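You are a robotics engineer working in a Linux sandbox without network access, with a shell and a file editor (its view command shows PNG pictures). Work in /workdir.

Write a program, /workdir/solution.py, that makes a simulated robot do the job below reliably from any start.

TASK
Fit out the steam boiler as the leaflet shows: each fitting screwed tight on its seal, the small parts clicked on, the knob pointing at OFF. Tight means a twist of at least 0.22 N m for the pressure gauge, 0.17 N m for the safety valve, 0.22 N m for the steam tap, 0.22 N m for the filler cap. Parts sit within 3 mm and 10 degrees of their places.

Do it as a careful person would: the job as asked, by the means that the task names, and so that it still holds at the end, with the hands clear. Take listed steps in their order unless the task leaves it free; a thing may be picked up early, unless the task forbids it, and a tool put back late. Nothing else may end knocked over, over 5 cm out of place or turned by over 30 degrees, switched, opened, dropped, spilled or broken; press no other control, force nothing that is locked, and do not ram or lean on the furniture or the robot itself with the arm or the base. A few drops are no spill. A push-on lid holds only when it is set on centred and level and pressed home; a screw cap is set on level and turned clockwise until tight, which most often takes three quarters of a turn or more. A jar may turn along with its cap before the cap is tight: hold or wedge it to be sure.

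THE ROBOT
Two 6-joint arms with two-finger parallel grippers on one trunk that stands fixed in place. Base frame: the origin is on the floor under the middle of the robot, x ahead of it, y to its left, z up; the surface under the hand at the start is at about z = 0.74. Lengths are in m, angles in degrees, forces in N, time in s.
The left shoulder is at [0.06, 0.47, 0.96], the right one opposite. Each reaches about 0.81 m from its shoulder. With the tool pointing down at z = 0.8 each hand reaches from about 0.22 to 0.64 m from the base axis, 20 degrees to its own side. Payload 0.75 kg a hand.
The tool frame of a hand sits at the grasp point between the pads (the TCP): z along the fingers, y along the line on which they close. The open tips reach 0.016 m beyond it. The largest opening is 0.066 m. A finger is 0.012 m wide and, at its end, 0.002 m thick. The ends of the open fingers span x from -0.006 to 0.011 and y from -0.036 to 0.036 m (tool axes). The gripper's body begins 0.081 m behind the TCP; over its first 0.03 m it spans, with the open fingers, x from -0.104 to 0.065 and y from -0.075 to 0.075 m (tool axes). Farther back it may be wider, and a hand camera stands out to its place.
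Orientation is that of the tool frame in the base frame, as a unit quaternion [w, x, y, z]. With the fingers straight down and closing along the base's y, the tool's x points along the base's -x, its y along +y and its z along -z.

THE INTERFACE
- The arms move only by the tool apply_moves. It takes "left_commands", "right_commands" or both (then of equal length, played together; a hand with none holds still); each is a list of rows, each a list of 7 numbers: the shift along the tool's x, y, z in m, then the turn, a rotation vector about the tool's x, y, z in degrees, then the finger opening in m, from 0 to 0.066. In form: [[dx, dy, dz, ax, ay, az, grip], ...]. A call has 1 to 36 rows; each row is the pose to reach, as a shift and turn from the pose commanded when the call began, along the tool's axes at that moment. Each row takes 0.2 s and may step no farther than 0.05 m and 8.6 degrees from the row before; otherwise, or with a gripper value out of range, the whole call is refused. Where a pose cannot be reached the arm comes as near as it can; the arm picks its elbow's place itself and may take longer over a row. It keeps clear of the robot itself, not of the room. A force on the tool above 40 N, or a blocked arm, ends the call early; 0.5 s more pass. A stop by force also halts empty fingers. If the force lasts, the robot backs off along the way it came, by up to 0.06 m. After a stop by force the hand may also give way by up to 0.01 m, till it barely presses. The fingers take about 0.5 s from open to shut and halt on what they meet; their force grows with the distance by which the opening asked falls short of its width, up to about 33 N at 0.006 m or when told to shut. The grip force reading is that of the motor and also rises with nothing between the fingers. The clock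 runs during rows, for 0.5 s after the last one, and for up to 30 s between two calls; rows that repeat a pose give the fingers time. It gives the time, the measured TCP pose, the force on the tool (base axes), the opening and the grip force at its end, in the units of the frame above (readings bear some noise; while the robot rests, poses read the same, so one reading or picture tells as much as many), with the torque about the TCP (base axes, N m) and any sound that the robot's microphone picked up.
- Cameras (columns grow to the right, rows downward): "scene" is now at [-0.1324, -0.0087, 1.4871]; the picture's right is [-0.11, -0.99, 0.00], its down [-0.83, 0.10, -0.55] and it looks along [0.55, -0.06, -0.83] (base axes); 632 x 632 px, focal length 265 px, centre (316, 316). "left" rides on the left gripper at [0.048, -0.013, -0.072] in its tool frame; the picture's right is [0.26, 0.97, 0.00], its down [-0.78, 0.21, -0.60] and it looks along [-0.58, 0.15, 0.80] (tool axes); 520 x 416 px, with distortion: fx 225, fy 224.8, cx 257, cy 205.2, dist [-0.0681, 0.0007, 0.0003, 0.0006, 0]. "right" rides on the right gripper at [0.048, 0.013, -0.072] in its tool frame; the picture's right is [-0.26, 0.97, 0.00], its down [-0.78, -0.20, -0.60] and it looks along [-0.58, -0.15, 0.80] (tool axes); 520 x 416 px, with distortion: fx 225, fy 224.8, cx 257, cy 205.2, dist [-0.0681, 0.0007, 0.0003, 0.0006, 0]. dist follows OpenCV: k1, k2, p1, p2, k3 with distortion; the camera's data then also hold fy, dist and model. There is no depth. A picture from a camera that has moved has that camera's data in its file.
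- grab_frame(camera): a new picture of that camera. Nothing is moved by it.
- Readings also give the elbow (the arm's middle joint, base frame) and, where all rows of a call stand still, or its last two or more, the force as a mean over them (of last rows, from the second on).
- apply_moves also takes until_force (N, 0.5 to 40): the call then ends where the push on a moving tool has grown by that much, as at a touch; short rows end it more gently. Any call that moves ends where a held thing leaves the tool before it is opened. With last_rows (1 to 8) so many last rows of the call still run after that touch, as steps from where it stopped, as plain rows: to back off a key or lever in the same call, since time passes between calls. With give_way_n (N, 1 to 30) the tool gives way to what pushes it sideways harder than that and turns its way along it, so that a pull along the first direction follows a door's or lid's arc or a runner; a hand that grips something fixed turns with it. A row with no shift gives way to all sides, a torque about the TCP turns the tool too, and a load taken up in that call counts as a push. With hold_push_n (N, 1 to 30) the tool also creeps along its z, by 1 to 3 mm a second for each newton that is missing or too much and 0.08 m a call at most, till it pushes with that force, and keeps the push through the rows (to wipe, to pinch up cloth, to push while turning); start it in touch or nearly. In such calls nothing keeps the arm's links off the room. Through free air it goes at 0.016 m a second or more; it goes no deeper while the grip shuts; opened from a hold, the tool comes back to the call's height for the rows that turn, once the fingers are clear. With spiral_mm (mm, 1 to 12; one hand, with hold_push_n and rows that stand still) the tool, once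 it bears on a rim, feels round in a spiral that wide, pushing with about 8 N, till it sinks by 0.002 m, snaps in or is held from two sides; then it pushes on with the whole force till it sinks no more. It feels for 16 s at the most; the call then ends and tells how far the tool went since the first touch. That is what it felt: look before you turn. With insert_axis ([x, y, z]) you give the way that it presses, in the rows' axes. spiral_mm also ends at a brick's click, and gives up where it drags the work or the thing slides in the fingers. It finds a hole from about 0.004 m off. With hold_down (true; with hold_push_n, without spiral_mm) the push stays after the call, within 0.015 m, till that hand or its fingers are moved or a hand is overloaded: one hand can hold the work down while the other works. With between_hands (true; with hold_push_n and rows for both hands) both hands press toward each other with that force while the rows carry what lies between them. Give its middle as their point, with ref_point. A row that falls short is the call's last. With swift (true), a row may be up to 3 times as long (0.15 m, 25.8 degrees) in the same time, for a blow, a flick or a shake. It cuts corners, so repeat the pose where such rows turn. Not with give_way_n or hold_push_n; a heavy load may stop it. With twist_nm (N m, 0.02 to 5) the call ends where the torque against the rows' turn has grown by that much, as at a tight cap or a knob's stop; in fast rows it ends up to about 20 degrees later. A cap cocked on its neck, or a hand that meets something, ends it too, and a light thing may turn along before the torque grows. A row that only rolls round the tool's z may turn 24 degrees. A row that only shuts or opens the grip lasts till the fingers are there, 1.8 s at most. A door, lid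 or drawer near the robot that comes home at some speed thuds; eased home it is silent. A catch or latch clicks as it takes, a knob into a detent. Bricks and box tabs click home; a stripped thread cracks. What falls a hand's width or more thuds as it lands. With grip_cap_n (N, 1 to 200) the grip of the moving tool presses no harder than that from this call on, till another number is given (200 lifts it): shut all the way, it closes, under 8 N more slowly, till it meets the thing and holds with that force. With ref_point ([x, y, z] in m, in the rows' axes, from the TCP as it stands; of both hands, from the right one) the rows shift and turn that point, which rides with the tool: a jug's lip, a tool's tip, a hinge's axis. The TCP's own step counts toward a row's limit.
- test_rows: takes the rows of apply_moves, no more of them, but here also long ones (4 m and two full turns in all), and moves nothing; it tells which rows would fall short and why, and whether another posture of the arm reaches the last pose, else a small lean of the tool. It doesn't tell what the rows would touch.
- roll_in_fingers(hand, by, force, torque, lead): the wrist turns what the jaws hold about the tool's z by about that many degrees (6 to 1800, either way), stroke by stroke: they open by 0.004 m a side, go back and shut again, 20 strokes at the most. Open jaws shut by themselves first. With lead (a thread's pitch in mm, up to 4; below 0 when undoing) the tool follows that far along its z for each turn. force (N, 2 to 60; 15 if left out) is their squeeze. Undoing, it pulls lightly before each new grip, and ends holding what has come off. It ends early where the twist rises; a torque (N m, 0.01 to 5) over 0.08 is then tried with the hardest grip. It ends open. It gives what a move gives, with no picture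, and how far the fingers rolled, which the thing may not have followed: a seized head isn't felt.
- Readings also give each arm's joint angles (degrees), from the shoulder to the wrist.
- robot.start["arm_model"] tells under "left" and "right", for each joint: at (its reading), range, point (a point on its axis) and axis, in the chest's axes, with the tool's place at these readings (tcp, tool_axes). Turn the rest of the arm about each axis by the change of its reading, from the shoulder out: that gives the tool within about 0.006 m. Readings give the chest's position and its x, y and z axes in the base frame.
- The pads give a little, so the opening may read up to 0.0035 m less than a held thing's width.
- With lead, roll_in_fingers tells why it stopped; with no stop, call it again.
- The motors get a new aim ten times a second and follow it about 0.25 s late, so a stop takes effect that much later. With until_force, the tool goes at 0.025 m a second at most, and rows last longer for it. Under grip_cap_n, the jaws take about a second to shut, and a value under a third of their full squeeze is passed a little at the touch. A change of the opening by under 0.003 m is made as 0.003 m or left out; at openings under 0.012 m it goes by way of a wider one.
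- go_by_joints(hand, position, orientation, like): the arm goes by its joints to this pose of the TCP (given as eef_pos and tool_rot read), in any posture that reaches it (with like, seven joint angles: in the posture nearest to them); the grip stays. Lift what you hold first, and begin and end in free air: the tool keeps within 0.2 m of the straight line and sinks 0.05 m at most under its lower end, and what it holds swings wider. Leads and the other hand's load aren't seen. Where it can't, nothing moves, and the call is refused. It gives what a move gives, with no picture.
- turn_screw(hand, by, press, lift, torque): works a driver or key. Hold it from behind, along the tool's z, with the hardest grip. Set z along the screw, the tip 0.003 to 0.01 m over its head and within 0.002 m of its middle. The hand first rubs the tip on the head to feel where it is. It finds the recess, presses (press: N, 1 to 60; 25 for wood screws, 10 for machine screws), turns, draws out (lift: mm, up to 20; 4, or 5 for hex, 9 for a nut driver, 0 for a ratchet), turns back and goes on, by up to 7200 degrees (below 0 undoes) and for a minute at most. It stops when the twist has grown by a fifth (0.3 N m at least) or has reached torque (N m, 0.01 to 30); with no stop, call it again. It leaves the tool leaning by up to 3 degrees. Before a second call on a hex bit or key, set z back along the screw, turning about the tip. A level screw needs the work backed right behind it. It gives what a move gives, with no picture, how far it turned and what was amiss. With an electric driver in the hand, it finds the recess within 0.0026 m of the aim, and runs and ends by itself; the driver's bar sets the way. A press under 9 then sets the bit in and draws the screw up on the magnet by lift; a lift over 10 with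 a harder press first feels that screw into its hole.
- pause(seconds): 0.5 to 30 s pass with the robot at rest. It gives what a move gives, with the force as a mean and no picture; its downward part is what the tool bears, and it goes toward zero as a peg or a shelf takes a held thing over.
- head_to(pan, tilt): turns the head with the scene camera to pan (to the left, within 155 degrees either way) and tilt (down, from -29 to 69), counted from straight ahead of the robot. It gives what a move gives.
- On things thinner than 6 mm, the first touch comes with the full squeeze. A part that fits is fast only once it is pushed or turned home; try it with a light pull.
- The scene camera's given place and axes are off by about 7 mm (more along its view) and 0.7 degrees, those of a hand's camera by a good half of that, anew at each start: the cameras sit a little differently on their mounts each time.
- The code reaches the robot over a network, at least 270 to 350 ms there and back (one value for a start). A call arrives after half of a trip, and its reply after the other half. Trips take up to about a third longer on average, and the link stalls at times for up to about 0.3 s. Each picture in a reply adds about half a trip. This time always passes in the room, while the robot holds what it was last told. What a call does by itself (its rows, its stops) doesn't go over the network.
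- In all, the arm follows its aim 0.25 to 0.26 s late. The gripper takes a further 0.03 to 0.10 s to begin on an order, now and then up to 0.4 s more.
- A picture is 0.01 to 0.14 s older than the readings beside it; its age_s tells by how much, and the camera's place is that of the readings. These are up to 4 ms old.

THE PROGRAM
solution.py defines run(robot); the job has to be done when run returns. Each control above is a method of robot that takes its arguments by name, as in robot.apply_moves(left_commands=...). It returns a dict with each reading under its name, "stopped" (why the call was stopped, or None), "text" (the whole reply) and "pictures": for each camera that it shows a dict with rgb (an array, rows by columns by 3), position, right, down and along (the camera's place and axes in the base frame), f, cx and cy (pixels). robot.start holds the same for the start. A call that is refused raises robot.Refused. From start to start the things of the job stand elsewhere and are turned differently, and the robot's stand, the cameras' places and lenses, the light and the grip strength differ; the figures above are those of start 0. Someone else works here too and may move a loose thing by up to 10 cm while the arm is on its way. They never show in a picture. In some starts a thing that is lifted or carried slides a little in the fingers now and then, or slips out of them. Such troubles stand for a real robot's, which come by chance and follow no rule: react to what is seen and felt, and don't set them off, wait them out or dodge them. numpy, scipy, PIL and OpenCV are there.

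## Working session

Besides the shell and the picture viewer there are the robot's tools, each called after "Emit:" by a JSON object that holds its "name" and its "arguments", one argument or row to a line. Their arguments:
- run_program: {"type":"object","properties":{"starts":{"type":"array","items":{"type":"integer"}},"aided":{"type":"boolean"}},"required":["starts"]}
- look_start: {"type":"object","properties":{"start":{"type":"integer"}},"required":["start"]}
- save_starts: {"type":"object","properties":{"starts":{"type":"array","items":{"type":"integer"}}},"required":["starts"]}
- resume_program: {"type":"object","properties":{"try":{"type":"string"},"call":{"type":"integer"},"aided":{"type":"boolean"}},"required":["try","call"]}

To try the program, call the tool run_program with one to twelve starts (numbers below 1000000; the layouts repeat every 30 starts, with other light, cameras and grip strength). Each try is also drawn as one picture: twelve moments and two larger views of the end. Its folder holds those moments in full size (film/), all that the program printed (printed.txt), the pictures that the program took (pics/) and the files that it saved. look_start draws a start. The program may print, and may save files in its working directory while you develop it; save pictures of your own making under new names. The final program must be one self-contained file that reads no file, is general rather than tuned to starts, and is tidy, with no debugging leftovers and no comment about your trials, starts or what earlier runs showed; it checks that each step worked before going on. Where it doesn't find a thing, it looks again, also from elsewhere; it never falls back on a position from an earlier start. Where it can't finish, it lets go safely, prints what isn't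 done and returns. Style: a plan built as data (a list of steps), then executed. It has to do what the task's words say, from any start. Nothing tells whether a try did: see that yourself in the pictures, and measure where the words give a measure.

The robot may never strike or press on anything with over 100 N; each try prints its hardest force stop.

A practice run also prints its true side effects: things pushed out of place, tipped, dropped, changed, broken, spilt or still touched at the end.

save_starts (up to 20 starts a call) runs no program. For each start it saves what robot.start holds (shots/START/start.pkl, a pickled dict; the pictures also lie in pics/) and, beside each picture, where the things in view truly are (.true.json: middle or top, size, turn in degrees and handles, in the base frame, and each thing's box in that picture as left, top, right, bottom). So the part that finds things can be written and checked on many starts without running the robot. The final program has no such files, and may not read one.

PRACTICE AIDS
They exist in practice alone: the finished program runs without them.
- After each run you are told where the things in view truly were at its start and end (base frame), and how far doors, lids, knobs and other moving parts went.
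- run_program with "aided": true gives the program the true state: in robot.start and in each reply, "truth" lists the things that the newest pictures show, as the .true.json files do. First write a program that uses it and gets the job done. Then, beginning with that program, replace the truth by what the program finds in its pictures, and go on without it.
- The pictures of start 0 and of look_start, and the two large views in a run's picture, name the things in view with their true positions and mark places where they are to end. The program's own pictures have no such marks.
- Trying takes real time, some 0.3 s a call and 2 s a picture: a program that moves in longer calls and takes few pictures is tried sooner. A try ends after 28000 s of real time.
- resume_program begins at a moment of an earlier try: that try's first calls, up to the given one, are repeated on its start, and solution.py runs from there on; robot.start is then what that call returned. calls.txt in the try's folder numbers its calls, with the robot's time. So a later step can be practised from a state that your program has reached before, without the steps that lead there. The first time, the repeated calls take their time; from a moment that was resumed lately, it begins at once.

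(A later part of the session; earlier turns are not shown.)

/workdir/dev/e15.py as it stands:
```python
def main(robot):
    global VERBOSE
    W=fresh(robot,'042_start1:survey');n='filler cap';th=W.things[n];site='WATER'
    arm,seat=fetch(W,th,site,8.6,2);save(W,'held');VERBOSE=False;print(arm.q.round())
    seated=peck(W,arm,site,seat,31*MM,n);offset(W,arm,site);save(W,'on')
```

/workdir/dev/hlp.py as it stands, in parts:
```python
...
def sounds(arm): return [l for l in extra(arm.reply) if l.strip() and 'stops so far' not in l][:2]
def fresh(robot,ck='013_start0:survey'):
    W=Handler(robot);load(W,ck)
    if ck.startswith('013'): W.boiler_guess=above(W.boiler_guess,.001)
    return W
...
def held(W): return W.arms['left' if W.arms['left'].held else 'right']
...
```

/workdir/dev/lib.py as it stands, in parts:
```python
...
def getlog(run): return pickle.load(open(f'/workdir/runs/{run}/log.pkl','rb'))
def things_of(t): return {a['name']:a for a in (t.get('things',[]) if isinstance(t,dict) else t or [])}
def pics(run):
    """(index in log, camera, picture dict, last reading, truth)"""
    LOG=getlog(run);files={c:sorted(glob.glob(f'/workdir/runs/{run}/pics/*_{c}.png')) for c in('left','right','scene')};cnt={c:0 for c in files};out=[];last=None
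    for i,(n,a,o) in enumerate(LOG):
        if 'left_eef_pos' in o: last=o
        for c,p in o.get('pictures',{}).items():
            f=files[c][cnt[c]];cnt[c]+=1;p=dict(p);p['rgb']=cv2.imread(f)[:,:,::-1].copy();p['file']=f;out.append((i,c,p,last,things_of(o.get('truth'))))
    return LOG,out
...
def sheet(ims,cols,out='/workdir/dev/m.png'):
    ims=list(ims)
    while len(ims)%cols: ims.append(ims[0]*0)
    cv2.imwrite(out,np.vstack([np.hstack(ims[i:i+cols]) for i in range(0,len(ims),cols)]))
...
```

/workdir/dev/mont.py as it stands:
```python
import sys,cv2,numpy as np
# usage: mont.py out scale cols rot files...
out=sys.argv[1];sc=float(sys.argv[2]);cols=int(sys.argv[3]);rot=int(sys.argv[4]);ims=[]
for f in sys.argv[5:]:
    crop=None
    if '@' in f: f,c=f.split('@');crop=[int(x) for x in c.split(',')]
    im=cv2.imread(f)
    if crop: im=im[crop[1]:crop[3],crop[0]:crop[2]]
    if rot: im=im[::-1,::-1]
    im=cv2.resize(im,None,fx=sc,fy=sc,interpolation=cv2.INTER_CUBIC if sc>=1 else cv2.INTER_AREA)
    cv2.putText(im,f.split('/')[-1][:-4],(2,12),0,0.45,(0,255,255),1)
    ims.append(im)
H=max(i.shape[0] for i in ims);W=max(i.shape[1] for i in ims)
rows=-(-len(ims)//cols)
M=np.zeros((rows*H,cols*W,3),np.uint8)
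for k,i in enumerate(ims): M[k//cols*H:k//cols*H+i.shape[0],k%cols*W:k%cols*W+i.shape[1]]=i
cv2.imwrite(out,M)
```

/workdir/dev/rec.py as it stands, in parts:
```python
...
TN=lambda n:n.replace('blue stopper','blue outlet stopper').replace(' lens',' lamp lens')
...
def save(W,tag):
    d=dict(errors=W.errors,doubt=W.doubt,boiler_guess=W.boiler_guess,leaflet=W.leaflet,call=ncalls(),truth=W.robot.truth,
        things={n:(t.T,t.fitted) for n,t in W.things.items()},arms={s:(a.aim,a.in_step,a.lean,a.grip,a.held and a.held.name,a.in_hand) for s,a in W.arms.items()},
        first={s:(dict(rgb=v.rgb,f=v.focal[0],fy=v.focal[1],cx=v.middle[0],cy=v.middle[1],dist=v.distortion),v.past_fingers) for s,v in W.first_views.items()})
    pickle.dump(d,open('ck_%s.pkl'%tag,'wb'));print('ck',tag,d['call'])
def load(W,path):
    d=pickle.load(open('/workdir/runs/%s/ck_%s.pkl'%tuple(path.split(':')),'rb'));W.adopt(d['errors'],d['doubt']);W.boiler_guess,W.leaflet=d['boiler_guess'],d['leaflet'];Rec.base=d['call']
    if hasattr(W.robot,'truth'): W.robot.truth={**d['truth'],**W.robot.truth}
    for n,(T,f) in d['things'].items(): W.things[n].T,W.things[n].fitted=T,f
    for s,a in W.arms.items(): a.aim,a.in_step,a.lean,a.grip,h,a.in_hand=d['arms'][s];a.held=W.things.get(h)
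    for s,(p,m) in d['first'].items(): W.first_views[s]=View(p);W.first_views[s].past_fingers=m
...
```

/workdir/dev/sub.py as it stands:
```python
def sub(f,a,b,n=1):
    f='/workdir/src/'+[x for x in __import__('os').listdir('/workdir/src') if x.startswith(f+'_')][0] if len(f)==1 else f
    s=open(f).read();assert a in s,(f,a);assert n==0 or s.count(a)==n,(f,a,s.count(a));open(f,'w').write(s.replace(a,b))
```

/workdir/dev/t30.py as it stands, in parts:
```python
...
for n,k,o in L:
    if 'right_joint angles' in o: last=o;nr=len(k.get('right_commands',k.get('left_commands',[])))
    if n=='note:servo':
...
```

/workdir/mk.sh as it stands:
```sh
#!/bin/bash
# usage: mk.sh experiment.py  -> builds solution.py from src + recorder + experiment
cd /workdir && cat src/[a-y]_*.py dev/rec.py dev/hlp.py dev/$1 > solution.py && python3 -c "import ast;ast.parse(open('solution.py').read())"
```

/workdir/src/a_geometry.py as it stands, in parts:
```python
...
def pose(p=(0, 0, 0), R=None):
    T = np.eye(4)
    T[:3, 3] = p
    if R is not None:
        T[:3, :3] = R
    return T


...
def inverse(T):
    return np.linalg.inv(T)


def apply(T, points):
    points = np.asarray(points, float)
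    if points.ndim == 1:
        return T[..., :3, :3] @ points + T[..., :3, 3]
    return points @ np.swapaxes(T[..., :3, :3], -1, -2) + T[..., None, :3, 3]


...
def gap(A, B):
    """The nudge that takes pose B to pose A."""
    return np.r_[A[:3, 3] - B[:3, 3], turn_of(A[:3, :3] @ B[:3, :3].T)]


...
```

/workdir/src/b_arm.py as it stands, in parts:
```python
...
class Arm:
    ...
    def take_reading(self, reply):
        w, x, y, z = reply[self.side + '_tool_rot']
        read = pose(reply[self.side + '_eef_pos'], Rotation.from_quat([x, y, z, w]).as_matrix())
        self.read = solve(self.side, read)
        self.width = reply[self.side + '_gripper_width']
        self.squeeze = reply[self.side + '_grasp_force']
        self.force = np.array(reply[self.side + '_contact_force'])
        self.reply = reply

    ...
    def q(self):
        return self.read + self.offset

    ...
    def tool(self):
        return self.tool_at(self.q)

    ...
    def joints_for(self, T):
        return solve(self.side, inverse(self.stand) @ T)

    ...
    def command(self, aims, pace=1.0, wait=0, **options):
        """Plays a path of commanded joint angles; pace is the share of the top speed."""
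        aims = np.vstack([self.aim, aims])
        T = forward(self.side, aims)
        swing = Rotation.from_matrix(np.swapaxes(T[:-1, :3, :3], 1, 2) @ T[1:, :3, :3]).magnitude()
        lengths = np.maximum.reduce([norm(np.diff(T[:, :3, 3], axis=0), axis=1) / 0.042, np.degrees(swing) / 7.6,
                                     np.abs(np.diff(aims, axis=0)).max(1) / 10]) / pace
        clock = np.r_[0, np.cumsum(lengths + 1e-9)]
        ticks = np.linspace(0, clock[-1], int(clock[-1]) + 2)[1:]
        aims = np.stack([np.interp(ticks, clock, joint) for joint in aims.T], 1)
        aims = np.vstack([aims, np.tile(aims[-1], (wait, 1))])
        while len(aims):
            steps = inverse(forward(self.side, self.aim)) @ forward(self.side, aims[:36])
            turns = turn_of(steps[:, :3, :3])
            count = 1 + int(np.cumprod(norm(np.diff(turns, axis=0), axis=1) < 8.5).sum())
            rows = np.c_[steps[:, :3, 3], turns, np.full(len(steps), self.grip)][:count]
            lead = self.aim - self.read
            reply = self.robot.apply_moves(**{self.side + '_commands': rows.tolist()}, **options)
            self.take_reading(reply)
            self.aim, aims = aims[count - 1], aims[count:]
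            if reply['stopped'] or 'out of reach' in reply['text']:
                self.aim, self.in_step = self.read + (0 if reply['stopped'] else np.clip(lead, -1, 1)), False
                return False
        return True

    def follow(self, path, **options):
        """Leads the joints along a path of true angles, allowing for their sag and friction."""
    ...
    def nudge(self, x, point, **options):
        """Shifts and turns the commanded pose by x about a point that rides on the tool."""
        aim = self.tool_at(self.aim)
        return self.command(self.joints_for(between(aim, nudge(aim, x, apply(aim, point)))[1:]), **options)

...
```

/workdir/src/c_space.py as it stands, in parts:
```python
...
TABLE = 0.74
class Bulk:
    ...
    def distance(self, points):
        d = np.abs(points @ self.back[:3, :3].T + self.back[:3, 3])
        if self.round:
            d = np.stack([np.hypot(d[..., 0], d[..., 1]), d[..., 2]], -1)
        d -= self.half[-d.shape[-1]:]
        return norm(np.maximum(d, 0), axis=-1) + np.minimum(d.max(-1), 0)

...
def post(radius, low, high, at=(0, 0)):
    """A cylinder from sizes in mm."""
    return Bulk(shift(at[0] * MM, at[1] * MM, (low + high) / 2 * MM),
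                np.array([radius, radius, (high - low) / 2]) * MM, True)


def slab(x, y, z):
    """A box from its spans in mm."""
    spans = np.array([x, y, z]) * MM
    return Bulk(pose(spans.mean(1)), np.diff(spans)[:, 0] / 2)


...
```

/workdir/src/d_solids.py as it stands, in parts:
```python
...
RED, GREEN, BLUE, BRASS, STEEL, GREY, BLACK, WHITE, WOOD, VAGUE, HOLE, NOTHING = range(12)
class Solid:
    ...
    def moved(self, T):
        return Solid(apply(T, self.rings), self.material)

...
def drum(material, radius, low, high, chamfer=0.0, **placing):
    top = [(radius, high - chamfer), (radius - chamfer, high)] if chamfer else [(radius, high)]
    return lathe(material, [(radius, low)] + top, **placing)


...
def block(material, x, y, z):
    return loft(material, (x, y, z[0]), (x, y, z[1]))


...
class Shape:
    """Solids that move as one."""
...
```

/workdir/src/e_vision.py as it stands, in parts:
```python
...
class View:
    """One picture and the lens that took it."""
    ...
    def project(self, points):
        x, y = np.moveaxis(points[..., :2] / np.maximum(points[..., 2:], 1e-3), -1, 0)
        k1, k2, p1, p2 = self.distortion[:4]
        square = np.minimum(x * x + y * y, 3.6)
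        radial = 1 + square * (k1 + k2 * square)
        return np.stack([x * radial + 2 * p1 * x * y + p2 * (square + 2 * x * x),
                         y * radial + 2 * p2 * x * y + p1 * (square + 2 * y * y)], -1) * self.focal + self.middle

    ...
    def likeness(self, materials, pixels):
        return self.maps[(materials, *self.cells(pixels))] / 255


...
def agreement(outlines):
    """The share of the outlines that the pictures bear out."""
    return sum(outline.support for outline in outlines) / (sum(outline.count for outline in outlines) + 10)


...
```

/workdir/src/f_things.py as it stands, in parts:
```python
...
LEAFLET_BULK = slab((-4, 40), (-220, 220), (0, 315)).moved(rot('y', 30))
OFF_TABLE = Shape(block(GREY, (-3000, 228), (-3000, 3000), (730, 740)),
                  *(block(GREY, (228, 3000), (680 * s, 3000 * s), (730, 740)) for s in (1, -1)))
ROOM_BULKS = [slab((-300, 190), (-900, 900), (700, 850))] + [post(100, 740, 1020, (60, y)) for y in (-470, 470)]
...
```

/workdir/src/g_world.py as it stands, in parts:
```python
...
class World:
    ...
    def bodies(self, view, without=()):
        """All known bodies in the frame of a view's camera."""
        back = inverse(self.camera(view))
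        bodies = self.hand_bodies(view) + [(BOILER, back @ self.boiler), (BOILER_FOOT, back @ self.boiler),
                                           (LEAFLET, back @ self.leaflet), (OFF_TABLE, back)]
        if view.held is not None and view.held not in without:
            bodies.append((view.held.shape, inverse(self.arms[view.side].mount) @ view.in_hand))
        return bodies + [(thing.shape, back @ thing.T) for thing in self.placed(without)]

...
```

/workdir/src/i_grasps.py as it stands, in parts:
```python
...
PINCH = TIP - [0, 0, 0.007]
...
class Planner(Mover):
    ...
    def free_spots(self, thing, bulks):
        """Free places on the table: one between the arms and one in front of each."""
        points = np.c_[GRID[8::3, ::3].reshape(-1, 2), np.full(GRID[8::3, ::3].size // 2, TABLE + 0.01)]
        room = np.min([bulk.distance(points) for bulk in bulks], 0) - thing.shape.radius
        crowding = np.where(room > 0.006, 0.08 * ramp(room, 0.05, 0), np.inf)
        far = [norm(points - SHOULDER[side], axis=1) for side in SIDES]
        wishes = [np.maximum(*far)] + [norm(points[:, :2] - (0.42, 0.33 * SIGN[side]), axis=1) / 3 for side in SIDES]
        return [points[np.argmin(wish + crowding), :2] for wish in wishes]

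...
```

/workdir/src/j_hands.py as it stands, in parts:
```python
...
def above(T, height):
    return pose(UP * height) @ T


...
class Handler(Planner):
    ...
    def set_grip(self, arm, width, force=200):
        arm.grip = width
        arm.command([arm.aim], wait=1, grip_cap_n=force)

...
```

```bash
cd /workdir/dev; cat > t32.py <<'EOF'
from lib import *
L=getlog(sys.argv[1]);name=sys.argv[2];i=0;out=[]
for n,k,o in L:
    if 'text' in o and n!='start':
        i+=1;t=things_of(o.get('truth')).get(name,{});h='left' if 'left_commands' in k or k.get('hand')=='left' or k.get('camera')=='left' else 'right'
        ex=[l for l in o['text'].split('\n') if l.startswith(('heard','stopped'))]
        out.append('%d %s %s %s'%(i,n[:5],len(k.get(h+'_commands',[])),(np.round(np.array(o[h+'_eef_pos'])*1e3,1),round(o[h+'_gripper_width']*1e3,1),round(o[h+'_grasp_force']),np.round(o[h+'_contact_force'])) if h+'_eef_pos' in o else '')+' %s %s %s'%(t.get('centre'),t.get('tilt'),[e[:60] for e in ex]))
print('\n'.join(out[int(sys.argv[3]):int(sys.argv[4]) if len(sys.argv)>4 else None]).replace('array',''))
EOF
python3 t32.py 055_start1 "filler cap" -13; cd ..; python3 dev/mont.py /tmp/m.png 1 2 1 $(ls runs/055_start1/pics/*right.png | tail -2)
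```

```text
11 grab_ 0  [0.459, -0.172, 0.802] 0 []
12 apply 14 (([269.3,  21.6, 831.1]), 49.1, 19, ([2., 3., 5.])) [0.268, 0.019, 0.806] 2 []
13 grab_ 0  [0.269, 0.019, 0.806] 2 []
14 apply 6 (([264.9,  19.9, 790.8]), 49.1, 19, ([-3., -7.,  4.])) [0.264, 0.016, 0.766] 3 []
15 apply 1 (([265.5,  20.6, 788.6]), 49.1, 19, ([-10., -17.,   8.])) [0.264, 0.017, 0.764] 2 []
16 apply 1 (([266.6,  21.9, 788.6]), 49.1, 19, ([ -9., -17.,   8.])) [0.265, 0.019, 0.764] 2 []
17 apply 1 (([267.2,  22.5, 788.5]), 49.1, 19, ([-10., -18.,   8.])) [0.265, 0.019, 0.764] 2 []
18 apply 1 (([267.6,  22.9, 788.3]), 49.1, 19, ([-5., -9., 11.])) [0.266, 0.02, 0.763] 1 []
19 apply 1 (([268. ,  23.1, 788.3]), 49.1, 18, ([-4., -5., 11.])) [0.267, 0.02, 0.763] 1 []
20 apply 1 (([268.7,  23.9, 787.7]), 49.1, 19, ([-5., -6., 12.])) [0.267, 0.02, 0.763] 1 []
21 apply 2 (([270. ,  22. , 781.1]), 57.2, 0, ([-0.,  1.,  4.])) [0.516, -0.108, 0.048] 62 ['heard: thud']
22 apply 6 (([270.4,  21.2, 820.5]), 57.2, 0, ([ 1.,  2., -7.])) [1.23, -0.364, 0.025] 90 []
23 grab_ 0  [1.338, -0.404, 0.025] 90 []
```

View /tmp/m.png

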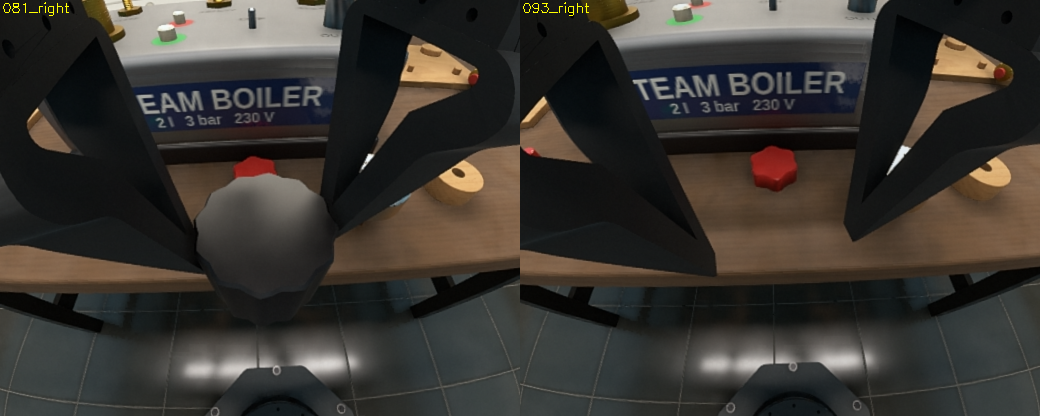

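```bash
cd /workdir/dev; cat > t33.py <<'EOF'
from lib import *
ims=[]
for s in range(30):
    st=pickle.load(open(f'/workdir/shots/{s}/start.pkl','rb'));p=st['pictures']['scene'];v=View(p)
    back=inverse(pose(p['position'],np.array([p['right'],p['down'],p['along']]).T))
    xs,ys=np.arange(.15,1.0,.003),np.arange(-.9,.9,.003);P=np.stack([*np.meshgrid(xs,ys,indexing='ij'),np.full((len(xs),len(ys)),TABLE)],-1)
    uv=v.project(apply(back,P.reshape(-1,3)).reshape(P.shape));br=v.likeness(NOTHING,uv)
    prof=np.median(br[:,np.abs(ys)<.25],1);edge=xs[np.argmax((prof>.5)&(xs>.18))]
    row=np.median(br[(xs>edge+.01)&(xs<edge+.08)],0);yy=ys[row>.5]
    tr={};[tr.update(things_of(json.load(open(f'/workdir/shots/{s}/pics/000_{c}.true.json')))) for c in('scene','left','right')]
    C=np.array([t['centre'] for n,t in tr.items() if n not in('leaflet',)]);b=[t['centre'] for n,t in tr.items() if 'boiler' in n];sb=tr.get('stopper stand',{}).get('centre')
    print(s,'edge %.3f y %.2f..%.2f'%(edge,yy.min(),yy.max()),'things x %.3f..%.3f y %.2f..%.2f'%(C[:,0].min(),C[:,0].max(),C[:,1].min(),C[:,1].max()),b,sb)
    if s<6: ims.append(cv2.resize(cv2.remap(v.rgb[:,:,::-1].copy(),uv.astype(np.float32),None,cv2.INTER_LINEAR)[::-1,::-1].copy(),None,fx=.85,fy=.85))
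sheet(ims,2,'/tmp/m.png')
EOF
python3 t33.py
```

```text
0 edge 0.228 y -0.67..0.65 things x 0.291..0.690 y -0.47..0.38 [] [0.305, -0.205, 0.75]
1 edge 0.264 y -0.60..0.68 things x 0.330..0.592 y -0.40..0.49 [] [0.355, -0.155, 0.75]
2 edge 0.258 y -0.70..0.60 things x 0.327..0.666 y -0.55..0.34 [] [0.355, -0.255, 0.75]
3 edge 0.261 y -0.70..0.59 things x 0.347..0.680 y -0.52..0.36 [] [0.355, -0.255, 0.75]
4 edge 0.276 y -0.59..0.70 things x 0.301..0.648 y -0.35..0.41 [] [0.355, -0.155, 0.75]
5 edge 0.234 y -0.58..0.71 things x 0.296..0.724 y -0.44..0.40 [] [0.305, -0.155, 0.75]
6 edge 0.273 y -0.60..0.70 things x 0.306..0.635 y -0.37..0.37 [] [0.355, -0.155, 0.75]
7 edge 0.240 y -0.55..0.77 things x 0.275..0.640 y -0.33..0.49 [] [0.305, -0.105, 0.75]
8 edge 0.234 y -0.70..0.61 things x 0.276..0.597 y -0.50..0.34 [] [0.305, -0.255, 0.75]
9 edge 0.270 y -0.59..0.72 things x 0.307..0.661 y -0.42..0.44 [] [0.355, -0.155, 0.75]
10 edge 0.234 y -0.58..0.70 things x 0.270..0.592 y -0.33..0.45 [] [0.305, -0.155, 0.75]
11 edge 0.237 y -0.73..0.56 things x 0.287..0.649 y -0.44..0.31 [] [0.305, -0.305, 0.75]
12 edge 0.222 y -0.73..0.56 things x 0.277..0.631 y -0.56..0.28 [] [0.305, -0.305, 0.75]
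13 edge 0.234 y -0.69..0.61 things x 0.274..0.711 y -0.50..0.37 [] [0.305, -0.255, 0.75]
14 edge 0.228 y -0.53..0.78 things x 0.285..0.600 y -0.32..0.50 [] [0.305, -0.105, 0.75]
15 edge 0.225 y -0.67..0.63 things x 0.274..0.656 y -0.50..0.35 [] [0.305, -0.255, 0.75]
16 edge 0.288 y -0.61..0.71 things x 0.313..0.663 y -0.32..0.52 [] [0.355, -0.155, 0.75]
17 edge 0.258 y -0.71..0.60 things x 0.344..0.635 y -0.50..0.41 [] [0.355, -0.255, 0.75]
18 edge 0.273 y -0.73..0.55 things x 0.340..0.677 y -0.56..0.42 [] [0.355, -0.305, 0.75]
19 edge 0.231 y -0.61..0.69 things x 0.270..0.629 y -0.37..0.52 [] [0.305, -0.155, 0.75]
20 edge 0.276 y -0.60..0.72 things x 0.299..0.634 y -0.41..0.50 [] [0.355, -0.155, 0.75]
21 edge 0.285 y -0.59..0.74 things x 0.307..0.709 y -0.41..0.53 [] [0.355, -0.155, 0.75]
22 edge 0.231 y -0.65..0.64 things x 0.287..0.573 y -0.44..0.40 [] [0.305, -0.205, 0.75]
23 edge 0.315 y -0.63..0.65 things x 0.365..0.679 y -0.39..0.38 [] [0.405, -0.205, 0.75]
24 edge 0.240 y -0.60..0.70 things x 0.273..0.609 y -0.37..0.39 [] [0.305, -0.155, 0.75]
25 edge 0.309 y -0.68..0.60 things x 0.380..0.725 y -0.47..0.33 [] [0.405, -0.255, 0.75]
26 edge 0.285 y -0.77..0.80 things x 0.320..0.595 y -0.45..0.39 [] [0.355, -0.205, 0.75]
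27 edge 0.276 y -0.69..0.60 things x 0.316..0.754 y -0.48..0.33 [] [0.355, -0.255, 0.75]
28 edge 0.276 y -0.65..0.64 things x 0.336..0.633 y -0.45..0.45 [] [0.355, -0.205, 0.75]
29 edge 0.258 y -0.59..0.69 things x 0.331..0.680 y -0.40..0.50 [] [0.355, -0.155, 0.75]
```

View /tmp/m.png

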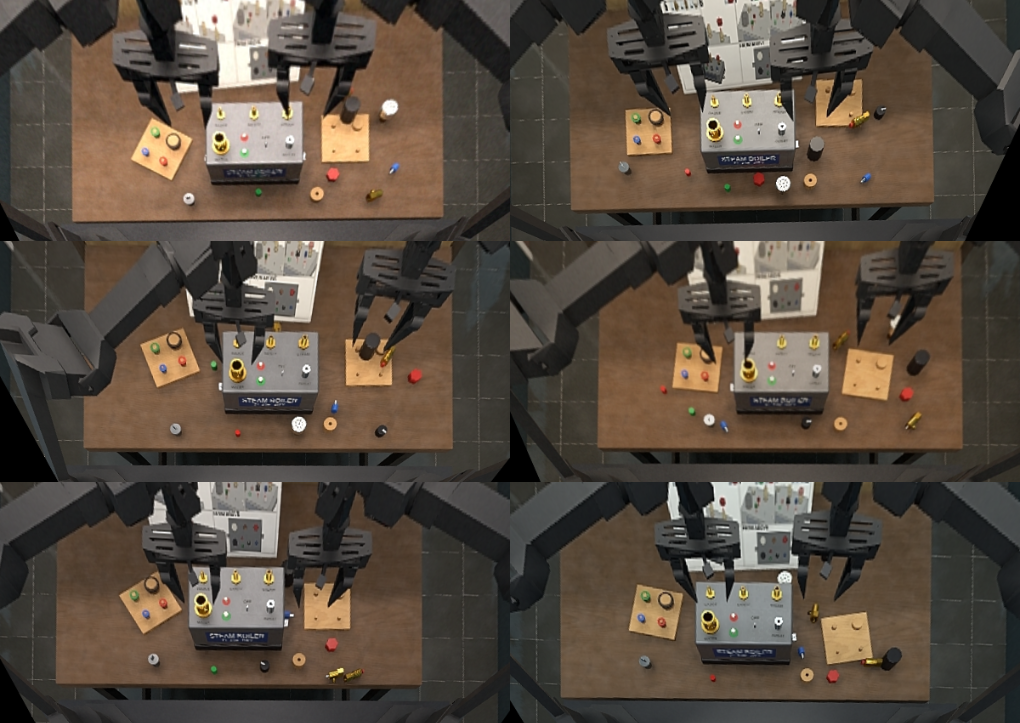

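```bash
cd /workdir; cat dev/sub.py; python3 - <<'EOF'
import sys;sys.path.insert(0,'dev')
from sub import sub
sub('f','''OFF_TABLE = Shape(block(GREY, (-3000, 228), (-3000, 3000), (730, 740)),
                  *(block(GREY, (228, 3000), (680 * s, 3000 * s), (730, 740)) for s in (1, -1)))''',
'''TABLE_TOP = slab((-212, 400), (-650, 650), (-200, 100))
OFF_TABLE = Shape(block(GREY, (-3000, -212), (-3000, 3000), (-110, -100)),
                  *(block(GREY, (-212, 3000), (650 * s, 3000 * s), (-110, -100)) for s in (1, -1)))''')
sub('g','(OFF_TABLE, back)]','(OFF_TABLE, back @ self.boiler)]')
sub('i','''        room = np.min([bulk.distance(points) for bulk in bulks], 0) - thing.shape.radius
''','''        inland = -TABLE_TOP.moved(self.boiler).distance(points) - 0.015
        room = np.min([inland] + [bulk.distance(points) for bulk in bulks], 0) - thing.shape.radius
''')
EOF
./mk.sh e15.py
```

```text
def sub(f,a,b,n=1):
    f='/workdir/src/'+[x for x in __import__('os').listdir('/workdir/src') if x.startswith(f+'_')][0] if len(f)==1 else f
    s=open(f).read();assert a in s,(f,a);assert n==0 or s.count(a)==n,(f,a,s.count(a));open(f,'w').write(s.replace(a,b))
```

Emit:
{"name": "resume_program", "arguments": {
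  "try": "042_start1",
  "call": 48,
  "aided": true
}}

```text
start 1: the program ran to its end; ended at 196 s after 42 calls; force stops 0; side effects: boiler filler is still touched; picture: runs/056_start1/film.png
truly, at the start (base frame, m): blue seal middle [0.507, 0.446, 0.764], turned -89.0 degrees; red seal middle [0.509, 0.376, 0.764], turned -89.0 degrees; green seal middle [0.582, 0.448, 0.764], turned -89.0 degrees; black seal middle [0.584, 0.378, 0.764], turned -89.0 degrees; strainer middle [0.413, 0.493, 0.759], turned 38.0 degrees; pressure gauge middle [0.33, -0.059, 0.762], turned 100.0 degrees; safety valve middle [0.553, -0.322, 0.762], turned -156.0 degrees; filler cap middle [0.459, -0.173, 0.763], turned 165.0 degrees; red handwheel middle [0.369, 0.024, 0.748], turned -173.0 degrees; red lamp lens middle [0.399, 0.274, 0.748], turned -76.0 degrees; green lamp lens middle [0.341, 0.134, 0.748], turned -123.0 degrees; heat knob middle [0.592, -0.402, 0.75], turned -164.0 degrees; blue outlet stopper middle [0.361, -0.346, 0.75], turned -136.0 degrees; stopper stand middle [0.355, -0.155, 0.75], turned -90.0 degrees
truly, at the end (base frame, m): blue seal middle [0.507, 0.446, 0.764], turned -89.0 degrees; red seal middle [0.509, 0.376, 0.764], turned -89.0 degrees; strainer middle [0.413, 0.493, 0.759], turned 38.0 degrees; pressure gauge middle [0.33, -0.059, 0.762], turned 100.0 degrees; safety valve middle [0.553, -0.322, 0.762], turned -156.0 degrees; filler cap middle [0.335, 0.082, 0.801], turned 135.0 degrees; red handwheel middle [0.369, 0.024, 0.748], turned -173.0 degrees; red lamp lens middle [0.399, 0.274, 0.748], turned -76.0 degrees; green lamp lens middle [0.341, 0.134, 0.748], turned -123.0 degrees; heat knob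 middle [0.592, -0.402, 0.75], turned -164.0 degrees; blue outlet stopper middle [0.361, -0.346, 0.75], turned -136.0 degrees; stopper stand middle [0.355, -0.155, 0.75], turned -90.0 degrees; seal board middle [0.548, 0.412, 0.754], turned -89.0 degrees
filler cap cost 2.5 right final False tilts 22 22 cpu 1.5
 #1 confirm 0.49 filler cap d=[ 0.2 -0.3  0.3  0.   0.   0.5] tilt 0.2 (0)
 #2 confirm 0.47 filler cap d=[ 0.1 -0.2 -0.1 -0.   0.   0.2] tilt 0.2 (0)
 #3 hand 0.39 filler cap d=[ 0.  -0.3  0.   0.3 -0.1 -0.9] tilt 0.5 (0)
  taken t140 w 49.1 g 19.1 F [-1. -2. -9.] []
 #4 hand 0.31 filler cap d=[-0.2 -0.1 -0.  -0.1  0.2 -0.3] tilt 0.3 (1)
 #5 confirm 0.51 filler cap d=[ 0.3  0.7  0.6 -0.   0.   0.2] tilt 0.0 (0)
filler cap cost 0.3 left final True tilts 0 0 cpu 0.2
 #6 confirm 0.39 filler cap d=[-0.5  3.9  0.1  0.   0.  -1.5] tilt 0.0 (0)
 #7 confirm 0.39 filler cap d=[ 0.3 -0.   0.1  0.1 -0.   2.4] tilt 0.1 (0)
 #8 hand 0.18 filler cap d=[-0.2  0.8 -1.2  1.4 -0.7  0.2] tilt 1.9 (0)
Traceback (most recent call last):
  File "solution.py", line 1524, in run
    try: main(Rec(robot))
         ~~~~^^^^^^^^^^^^
  File "solution.py", line 1640, in main
    arm,seat=fetch(W,th,site,8.6,2);save(W,'held');VERBOSE=False;print(arm.q.round())
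             ~~~~~^^^^^^^^^^^^^^^^^
  File "solution.py", line 1567, in fetch
    W.take(arm,th,grasp);st(arm,'taken')
    ~~~~~~^^^^^^^^^^^^^^
  File "solution.py", line 1441, in take
    self.check_hand(arm, self.look(arm))
    ~~~~~~~~~~~~~~~^^^^^^^^^^^^^^^^^^^^^
  File "solution.py", line 1455, in check_hand
    raise Trouble(f'the {thing.name} is not seen in the hand')
<run_path>.Trouble: the filler cap is not seen in the hand
```

```bash
cd /workdir; python3 dev/mont.py /tmp/m.png 1 4 0 runs/056_start1/fit00[1-8].jpg
```

```text
(no output)
```

View /tmp/m.png

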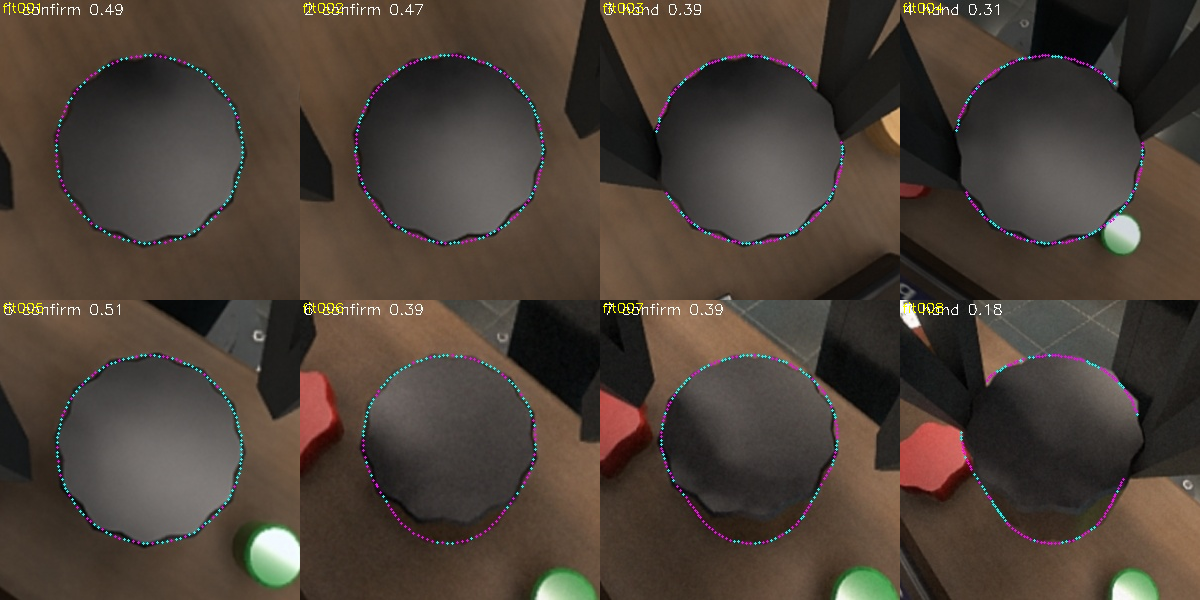

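```bash
cd /workdir; python3 - <<'EOF'
import sys;sys.path.insert(0,'dev')
from sub import sub
sub('f','''[drum(BLACK, 24.6, 0, 46, 0.8, sides=32)], [post(25, 0, 46)], (0, 90, 180),
              hold=(34, 24.8, 0))''','''[drum(BLACK, 24.5, 0, 46, 0.4, sides=32), drum(VAGUE, 24.1, 46, 46.05, sides=32)],
              [post(25, 0, 46)], (0, 90, 180), hold=(34, 24.8, 0))''')
sub('j','if agreement(outlines) < 0.2:','if agreement(outlines) < 0.12:')
EOF
./mk.sh e15.py
```

```text
(no output)
```

Emit:
{"name": "resume_program", "arguments": {
  "try": "042_start1",
  "call": 48,
  "aided": true
}}

```text
start 1: the program ran to its end; ended at 124 s after 3 calls; force stops 0; side effects: none; picture: runs/057_start1/film.png
truly, at the start (base frame, m): blue seal middle [0.507, 0.446, 0.764], turned -89.0 degrees; red seal middle [0.509, 0.376, 0.764], turned -89.0 degrees; green seal middle [0.582, 0.448, 0.764], turned -89.0 degrees; black seal middle [0.584, 0.378, 0.764], turned -89.0 degrees; strainer middle [0.413, 0.493, 0.759], turned 38.0 degrees; pressure gauge middle [0.33, -0.059, 0.762], turned 100.0 degrees; safety valve middle [0.553, -0.322, 0.762], turned -156.0 degrees; filler cap middle [0.459, -0.173, 0.763], turned 165.0 degrees; red handwheel middle [0.369, 0.024, 0.748], turned -173.0 degrees; red lamp lens middle [0.399, 0.274, 0.748], turned -76.0 degrees; green lamp lens middle [0.341, 0.134, 0.748], turned -123.0 degrees; heat knob middle [0.592, -0.402, 0.75], turned -164.0 degrees; blue outlet stopper middle [0.361, -0.346, 0.75], turned -136.0 degrees; stopper stand middle [0.355, -0.155, 0.75], turned -90.0 degrees
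truly, at the end (base frame, m): blue seal middle [0.507, 0.446, 0.764], turned -89.0 degrees; red seal middle [0.509, 0.376, 0.764], turned -89.0 degrees; green seal middle [0.582, 0.448, 0.764], turned -89.0 degrees; black seal middle [0.584, 0.378, 0.764], turned -89.0 degrees; strainer middle [0.413, 0.493, 0.759], turned 38.0 degrees; pressure gauge middle [0.33, -0.059, 0.762], turned 100.0 degrees; safety valve middle [0.553, -0.322, 0.762], turned -156.0 degrees; filler cap middle [0.459, -0.173, 0.763], turned 165.0 degrees; red handwheel middle [0.369, 0.024, 0.748], turned -173.0 degrees; red lamp lens middle [0.399, 0.274, 0.748], turned -76.0 degrees; green lamp lens middle [0.341, 0.134, 0.748], turned -123.0 degrees; heat knob middle [0.592, -0.402, 0.75], turned -164.0 degrees; blue outlet stopper middle [0.361, -0.346, 0.75], turned -136.0 degrees; stopper stand middle [0.355, -0.155, 0.75], turned -90.0 degrees; fitting board middle [0.631, -0.261, 0.75], turned -91.0 degrees; seal board middle [0.548, 0.412, 0.754], turned -89.0 degrees
filler cap cost 2.5 right final False tilts 22 22 cpu 1.5
 #1 confirm 0.00 filler cap d=[0. 0. 0. 0. 0. 0.] tilt 0.2 (0)
Traceback (most recent call last):
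  File "solution.py", line 1524, in run
    try: main(Rec(robot))
         ~~~~^^^^^^^^^^^^
  File "solution.py", line 1640, in main
    arm,seat=fetch(W,th,site,8.6,2);save(W,'held');VERBOSE=False;print(arm.q.round())
             ~~~~~^^^^^^^^^^^^^^^^^
  File "solution.py", line 1567, in fetch
    W.take(arm,th,grasp);st(arm,'taken')
    ~~~~~~^^^^^^^^^^^^^^
  File "solution.py", line 1431, in take
    self.confirm(thing, views)
    ~~~~~~~~~~~~^^^^^^^^^^^^^^
  File "solution.py", line 1422, in confirm
    raise Trouble(f'the {thing.name} is not where it was')
<run_path>.Trouble: the filler cap is not where it was
```

```bash
cd /workdir; python3 - <<'EOF'
import sys;sys.path.insert(0,'dev')
from sub import sub
sub('f','''[drum(BLACK, 24.5, 0, 46, 0.4, sides=32), drum(VAGUE, 24.1, 46, 46.05, sides=32)],
              [post(25, 0, 46)], (0, 90, 180), hold=(34, 24.8, 0))''','''[drum(BLACK, 24.6, 0, 46, 0.8, sides=32)], [post(25, 0, 46)], (0, 90, 180),
              hold=(34, 24.8, 0))''')
EOF
./mk.sh e15.py
```

```text
(no output)
```

Emit:
{"name": "resume_program", "arguments": {
  "try": "042_start1",
  "call": 48,
  "aided": true
}}

```text
start 1: the program ran to its end; ended at 226 s after 64 calls; force stops 0; side effects: boiler filler is still touched; picture: runs/058_start1/film.png
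truly, at the start (base frame, m): blue seal middle [0.507, 0.446, 0.764], turned -89.0 degrees; red seal middle [0.509, 0.376, 0.764], turned -89.0 degrees; green seal middle [0.582, 0.448, 0.764], turned -89.0 degrees; black seal middle [0.584, 0.378, 0.764], turned -89.0 degrees; strainer middle [0.413, 0.493, 0.759], turned 38.0 degrees; pressure gauge middle [0.33, -0.059, 0.762], turned 100.0 degrees; safety valve middle [0.553, -0.322, 0.762], turned -156.0 degrees; filler cap middle [0.459, -0.173, 0.763], turned 165.0 degrees; red handwheel middle [0.369, 0.024, 0.748], turned -173.0 degrees; red lamp lens middle [0.399, 0.274, 0.748], turned -76.0 degrees; green lamp lens middle [0.341, 0.134, 0.748], turned -123.0 degrees; heat knob middle [0.592, -0.402, 0.75], turned -164.0 degrees; blue outlet stopper middle [0.361, -0.346, 0.75], turned -136.0 degrees; stopper stand middle [0.355, -0.155, 0.75], turned -90.0 degrees
truly, at the end (base frame, m): blue seal middle [0.507, 0.446, 0.764], turned -89.0 degrees; red seal middle [0.509, 0.376, 0.764], turned -89.0 degrees; green seal middle [0.582, 0.448, 0.764], turned -89.0 degrees; black seal middle [0.584, 0.378, 0.764], turned -89.0 degrees; strainer middle [0.413, 0.493, 0.759], turned 38.0 degrees; pressure gauge middle [0.33, -0.059, 0.762], turned 100.0 degrees; safety valve middle [0.553, -0.322, 0.762], turned -156.0 degrees; filler cap middle [0.453, 0.155, 0.878], turned 31.0 degrees; red handwheel middle [0.369, 0.024, 0.748], turned -173.0 degrees; red lamp lens middle [0.399, 0.274, 0.748], turned -76.0 degrees; green lamp lens middle [0.341, 0.134, 0.748], turned -123.0 degrees; heat knob middle [0.592, -0.402, 0.75], turned -164.0 degrees; blue outlet stopper middle [0.361, -0.346, 0.75],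 turned -136.0 degrees; seal board middle [0.548, 0.412, 0.754], turned -89.0 degrees; leaflet middle [0.8, 0.084, 0.873], turned -85.0 degrees; stopper stand middle [0.355, -0.155, 0.75], turned -90.0 degrees
filler cap cost 2.5 right final False tilts 22 22 cpu 1.5
 #1 confirm 0.50 filler cap d=[ 0.1 -1.   1.4  0.   0.   0.5] tilt 0.2 (0)
 #2 confirm 0.46 filler cap d=[ 0.5  0.2  0.4 -0.   0.   1.9] tilt 0.2 (0)
 #3 hand 0.40 filler cap d=[ 0.1 -0.  -1.8 -0.8 -0.  -2. ] tilt 1.0 (0)
  taken t136 w 49.1 g 19.2 F [ -1.  -0. -10.] []
 #4 hand 0.30 filler cap d=[-0.  -0.  -0.  -0.2 -0.   1.2] tilt 0.0 (1)
 #5 confirm 0.49 filler cap d=[ 0.2  1.1  0.5 -0.   0.   2.3] tilt 0.0 (0)
filler cap cost 0.3 left final True tilts 0 0 cpu 0.2
 #6 confirm 0.38 filler cap d=[ 0.8  3.2  0.4 -0.  -0.   1.6] tilt 0.0 (0)
 #7 confirm 0.35 filler cap d=[ 0.2  0.4  0.   0.  -0.  -0.3] tilt 0.1 (0)
 #8 hand 0.18 filler cap d=[-0.8  0.5 -1.2  1.1 -1.   0. ] tilt 1.9 (1)
  taken t193 w 48.0 g 19.4 F [ -2.   2. -10.] []
ck held 89
[-55.  36.  84.  -0.  61. 108.]
 peck 0 above [-0.4  0. ] end [ 1.9 -1.7] z 15.6 filler cap [0.453, 0.155, 0.878] yaw 31.0 tilt 0 [ 2. -2. 11.] []
   rel [ 0.6 -1.4 16.9] axis [ 1.9 -0.6] tool [456.8 149.  897.3] filler cap [0.453, 0.155, 0.878] yaw 31.0 tilt 0
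ck on 112
```

```bash
cd /workdir; cat >> dev/hlp.py <<'EOF'
def swing(W,arm,n,T0,c,a0,a1,dz=0,pace=.6,pr=True,**k):
    path=arm.joints_for(np.array([nudge(T0,[0,0,dz*f,0,0,a0+(a1-a0)*f],c) for f in np.linspace(0,1,int(abs(a1-a0)/2)+2)[1:]]))
    ok=arm.follow(path,pace=pace,**k);t=W.robot.truth[TN(n)];tq=np.array(arm.reply[arm.side+'_ft_torque']);e=gap(arm.tool,nudge(T0,[0,0,0,0,0,a1],c))
    if pr: print('  sw',a1,t['centre'],t['yaw'],t['tilt'],'err',(e*[1e3,1e3,1e3,1,1,1]).round(1),'w %.1f'%(arm.width*1e3),'F',arm.force.round(0),'Tz %.2f Tt %.2f'%(tq[2],tq@arm.tool[:3,2]),'roll lead %.1f'%(arm.aim-arm.read)[5],sounds(arm))
    return ok
EOF
cat > dev/e16.py <<'EOF'
def main(robot):
    W=fresh(robot,'058_start1:on');n='filler cap';th=W.things[n];site='WATER';arm=held(W)
    print(arm.q.round(0));T0=arm.tool;c=apply(T0,PINCH)
    for a in range(0,-60,-20): swing(W,arm,n,T0,c,a,a-20)
    W.set_grip(arm,.060);swing(W,arm,n,T0,c,-60,180)
    for k in range(4):
        T0=above(T0,arm.tool[2,3]-T0[2,3]-.001)
        W.set_grip(arm,0,15)
        for a in range(180,-50,-60): swing(W,arm,n,T0,c,a,a-60,-.0005);T0=above(T0,-.0005)
        W.set_grip(arm,.060);swing(W,arm,n,T0,c,-60,180)
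    save(W,'on')
EOF
./mk.sh e16.py
```

```text
(no output)
```

Emit:
{"name": "resume_program", "arguments": {
  "try": "058_start1",
  "call": 112,
  "aided": true
}}

```text
start 1: the program ran to its end; ended at 472 s after 51 calls; force stops 0; side effects: none; picture: runs/059_start1/film.png
truly, at the start (base frame, m): blue seal middle [0.507, 0.446, 0.764], turned -89.0 degrees; red seal middle [0.509, 0.376, 0.764], turned -89.0 degrees; green seal middle [0.582, 0.448, 0.764], turned -89.0 degrees; black seal middle [0.584, 0.378, 0.764], turned -89.0 degrees; strainer middle [0.413, 0.493, 0.759], turned 38.0 degrees; pressure gauge middle [0.33, -0.059, 0.762], turned 100.0 degrees; safety valve middle [0.553, -0.322, 0.762], turned -156.0 degrees; filler cap middle [0.459, -0.173, 0.763], turned 165.0 degrees; red handwheel middle [0.369, 0.024, 0.748], turned -173.0 degrees; red lamp lens middle [0.399, 0.274, 0.748], turned -76.0 degrees; green lamp lens middle [0.341, 0.134, 0.748], turned -123.0 degrees; heat knob middle [0.592, -0.402, 0.75], turned -164.0 degrees; blue outlet stopper middle [0.361, -0.346, 0.75], turned -136.0 degrees; stopper stand middle [0.355, -0.155, 0.75], turned -90.0 degrees
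truly, at the end (base frame, m): blue seal middle [0.507, 0.446, 0.764], turned -89.0 degrees; red seal middle [0.509, 0.376, 0.764], turned -89.0 degrees; green seal middle [0.582, 0.448, 0.764], turned -89.0 degrees; black seal middle [0.584, 0.378, 0.764], turned -89.0 degrees; strainer middle [0.413, 0.493, 0.759], turned 38.0 degrees; pressure gauge middle [0.33, -0.059, 0.762], turned 100.0 degrees; safety valve middle [0.553, -0.322, 0.762], turned -156.0 degrees; filler cap middle [0.453, 0.155, 0.878], turned -124.0 degrees; red handwheel middle [0.369, 0.024, 0.748], turned -173.0 degrees; red lamp lens middle [0.399, 0.274, 0.748], turned -76.0 degrees; green lamp lens middle [0.341, 0.134, 0.748], turned -123.0 degrees; heat knob middle [0.592, -0.402, 0.75], turned -164.0 degrees; blue outlet stopper middle [0.361, -0.346, 0.75], turned -136.0 degrees; seal board middle [0.548, 0.412, 0.754], turned -89.0 degrees; leaflet middle [0.8, 0.084, 0.873], turned -85.0 degrees; stopper stand middle [0.355, -0.155, 0.75], turned -90.0 degrees
each, approached as far as the arm can: row 15 (row 15: joint 6 at its end (1 is at the shoulder); short by 0.001 m and 4.0 degrees)']
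  sw 120 [0.453, 0.155, 0.878] -124.0 0 err [-2.5 -2.4  6.5  0.1 -0.7  0.1] w 0.0 F [ 20. -16.   2.] Tz 0.07 Tt -0.06 roll lead 1.1 []
  sw 60 [0.453, 0.155, 0.878] -124.0 0 err [-0.7 -1.3  6.   0.  -0.8  0.2] w 0.0 F [ 19. -16.   1.] Tz 0.07 Tt -0.06 roll lead 1.1 []
!! 146 ['left hand out of reach, approached as far as the arm can: row 5 (row 5: joint 6 at its e
  sw 0 [0.453, 0.155, 0.878] -124.0 0 err [-4.8 -3.7  0.5  0.1 -0.3 43.8] w 0.0 F [ 16. -12.   0.] Tz 0.03 Tt -0.02 roll lead 1.0 ['left hand out of reach, approached as far as the arm can: row 5 (row 5: joint 6 at its end (1 is at the shoulder); short by 0.003 m and 4.0 degrees)']
  sw -60 [0.453, 0.155, 0.878] -124.0 0 err [-2.3 -4.  16.9 -0.9 -1.4  0. ] w 0.0 F [-11.   9.  -1.] Tz 0.00 Tt 0.00 roll lead 0.9 []
!! 152 ['left hand out of reach, approached as far as the arm can: row 15 (row 15: joint 6 at its
  sw 180 [0.453, 0.155, 0.878] -124.0 0 err [  -7.     1.5   16.8    1.6   -1.4 -136.9] w 60.2 F [ 5. -3.  1.] Tz 0.10 Tt -0.09 roll lead 0.8 ['left hand out of reach, approached as far as the arm can: row 15 (row 15: joint 6 at its end (1 is at the shoulder); short by 0.002 m and 4.0 degrees)']
  sw 120 [0.453, 0.155, 0.878] -124.0 0 err [-2.7 -4.  11.8 -0.5 -1.1 -0.1] w 0.0 F [ 21. -16.   3.] Tz 0.06 Tt -0.05 roll lead 1.0 []
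  sw 60 [0.453, 0.155, 0.878] -124.0 0 err [-1.4 -3.1  9.6 -0.4 -1.   0.2] w 0.0 F [ 19. -16.   3.] Tz 0.06 Tt -0.05 roll lead 1.1 []
!! 157 ['left hand out of reach, approached as far as the arm can: row 5 (row 5: joint 6 at its e
  sw 0 [0.453, 0.155, 0.878] -124.0 0 err [-4.1 -5.   5.6 -0.5 -0.5 43.7] w 0.0 F [10. -6. -1.] Tz 0.05 Tt -0.06 roll lead 1.0 ['left hand out of reach, approached as far as the arm can: row 5 (row 5: joint 6 at its end (1 is at the shoulder); short by 0.003 m and 3.0 degrees)']
  sw -60 [0.453, 0.155, 0.878] -124.0 0 err [-3.6 -5.8 16.2 -1.  -1.4  0. ] w 0.0 F [-14.  11.  -4.] Tz 0.00 Tt 0.01 roll lead 1.0 []
!! 163 ['left hand out of reach, approached as far as the arm can: row 15 (row 15: joint 6 at its
  sw 180 [0.453, 0.155, 0.878] -124.0 0 err [  -8.2   -0.6   17.     1.8   -1.6 -137.2] w 59.9 F [-3.  1. -2.] Tz 0.01 Tt -0.02 roll lead 1.0 ['left hand out of reach, approached as far as the arm can: row 15 (row 15: joint 6 at its end (1 is at the shoulder); short by 0.002 m and 4.0 degrees)']
ck on 163
```

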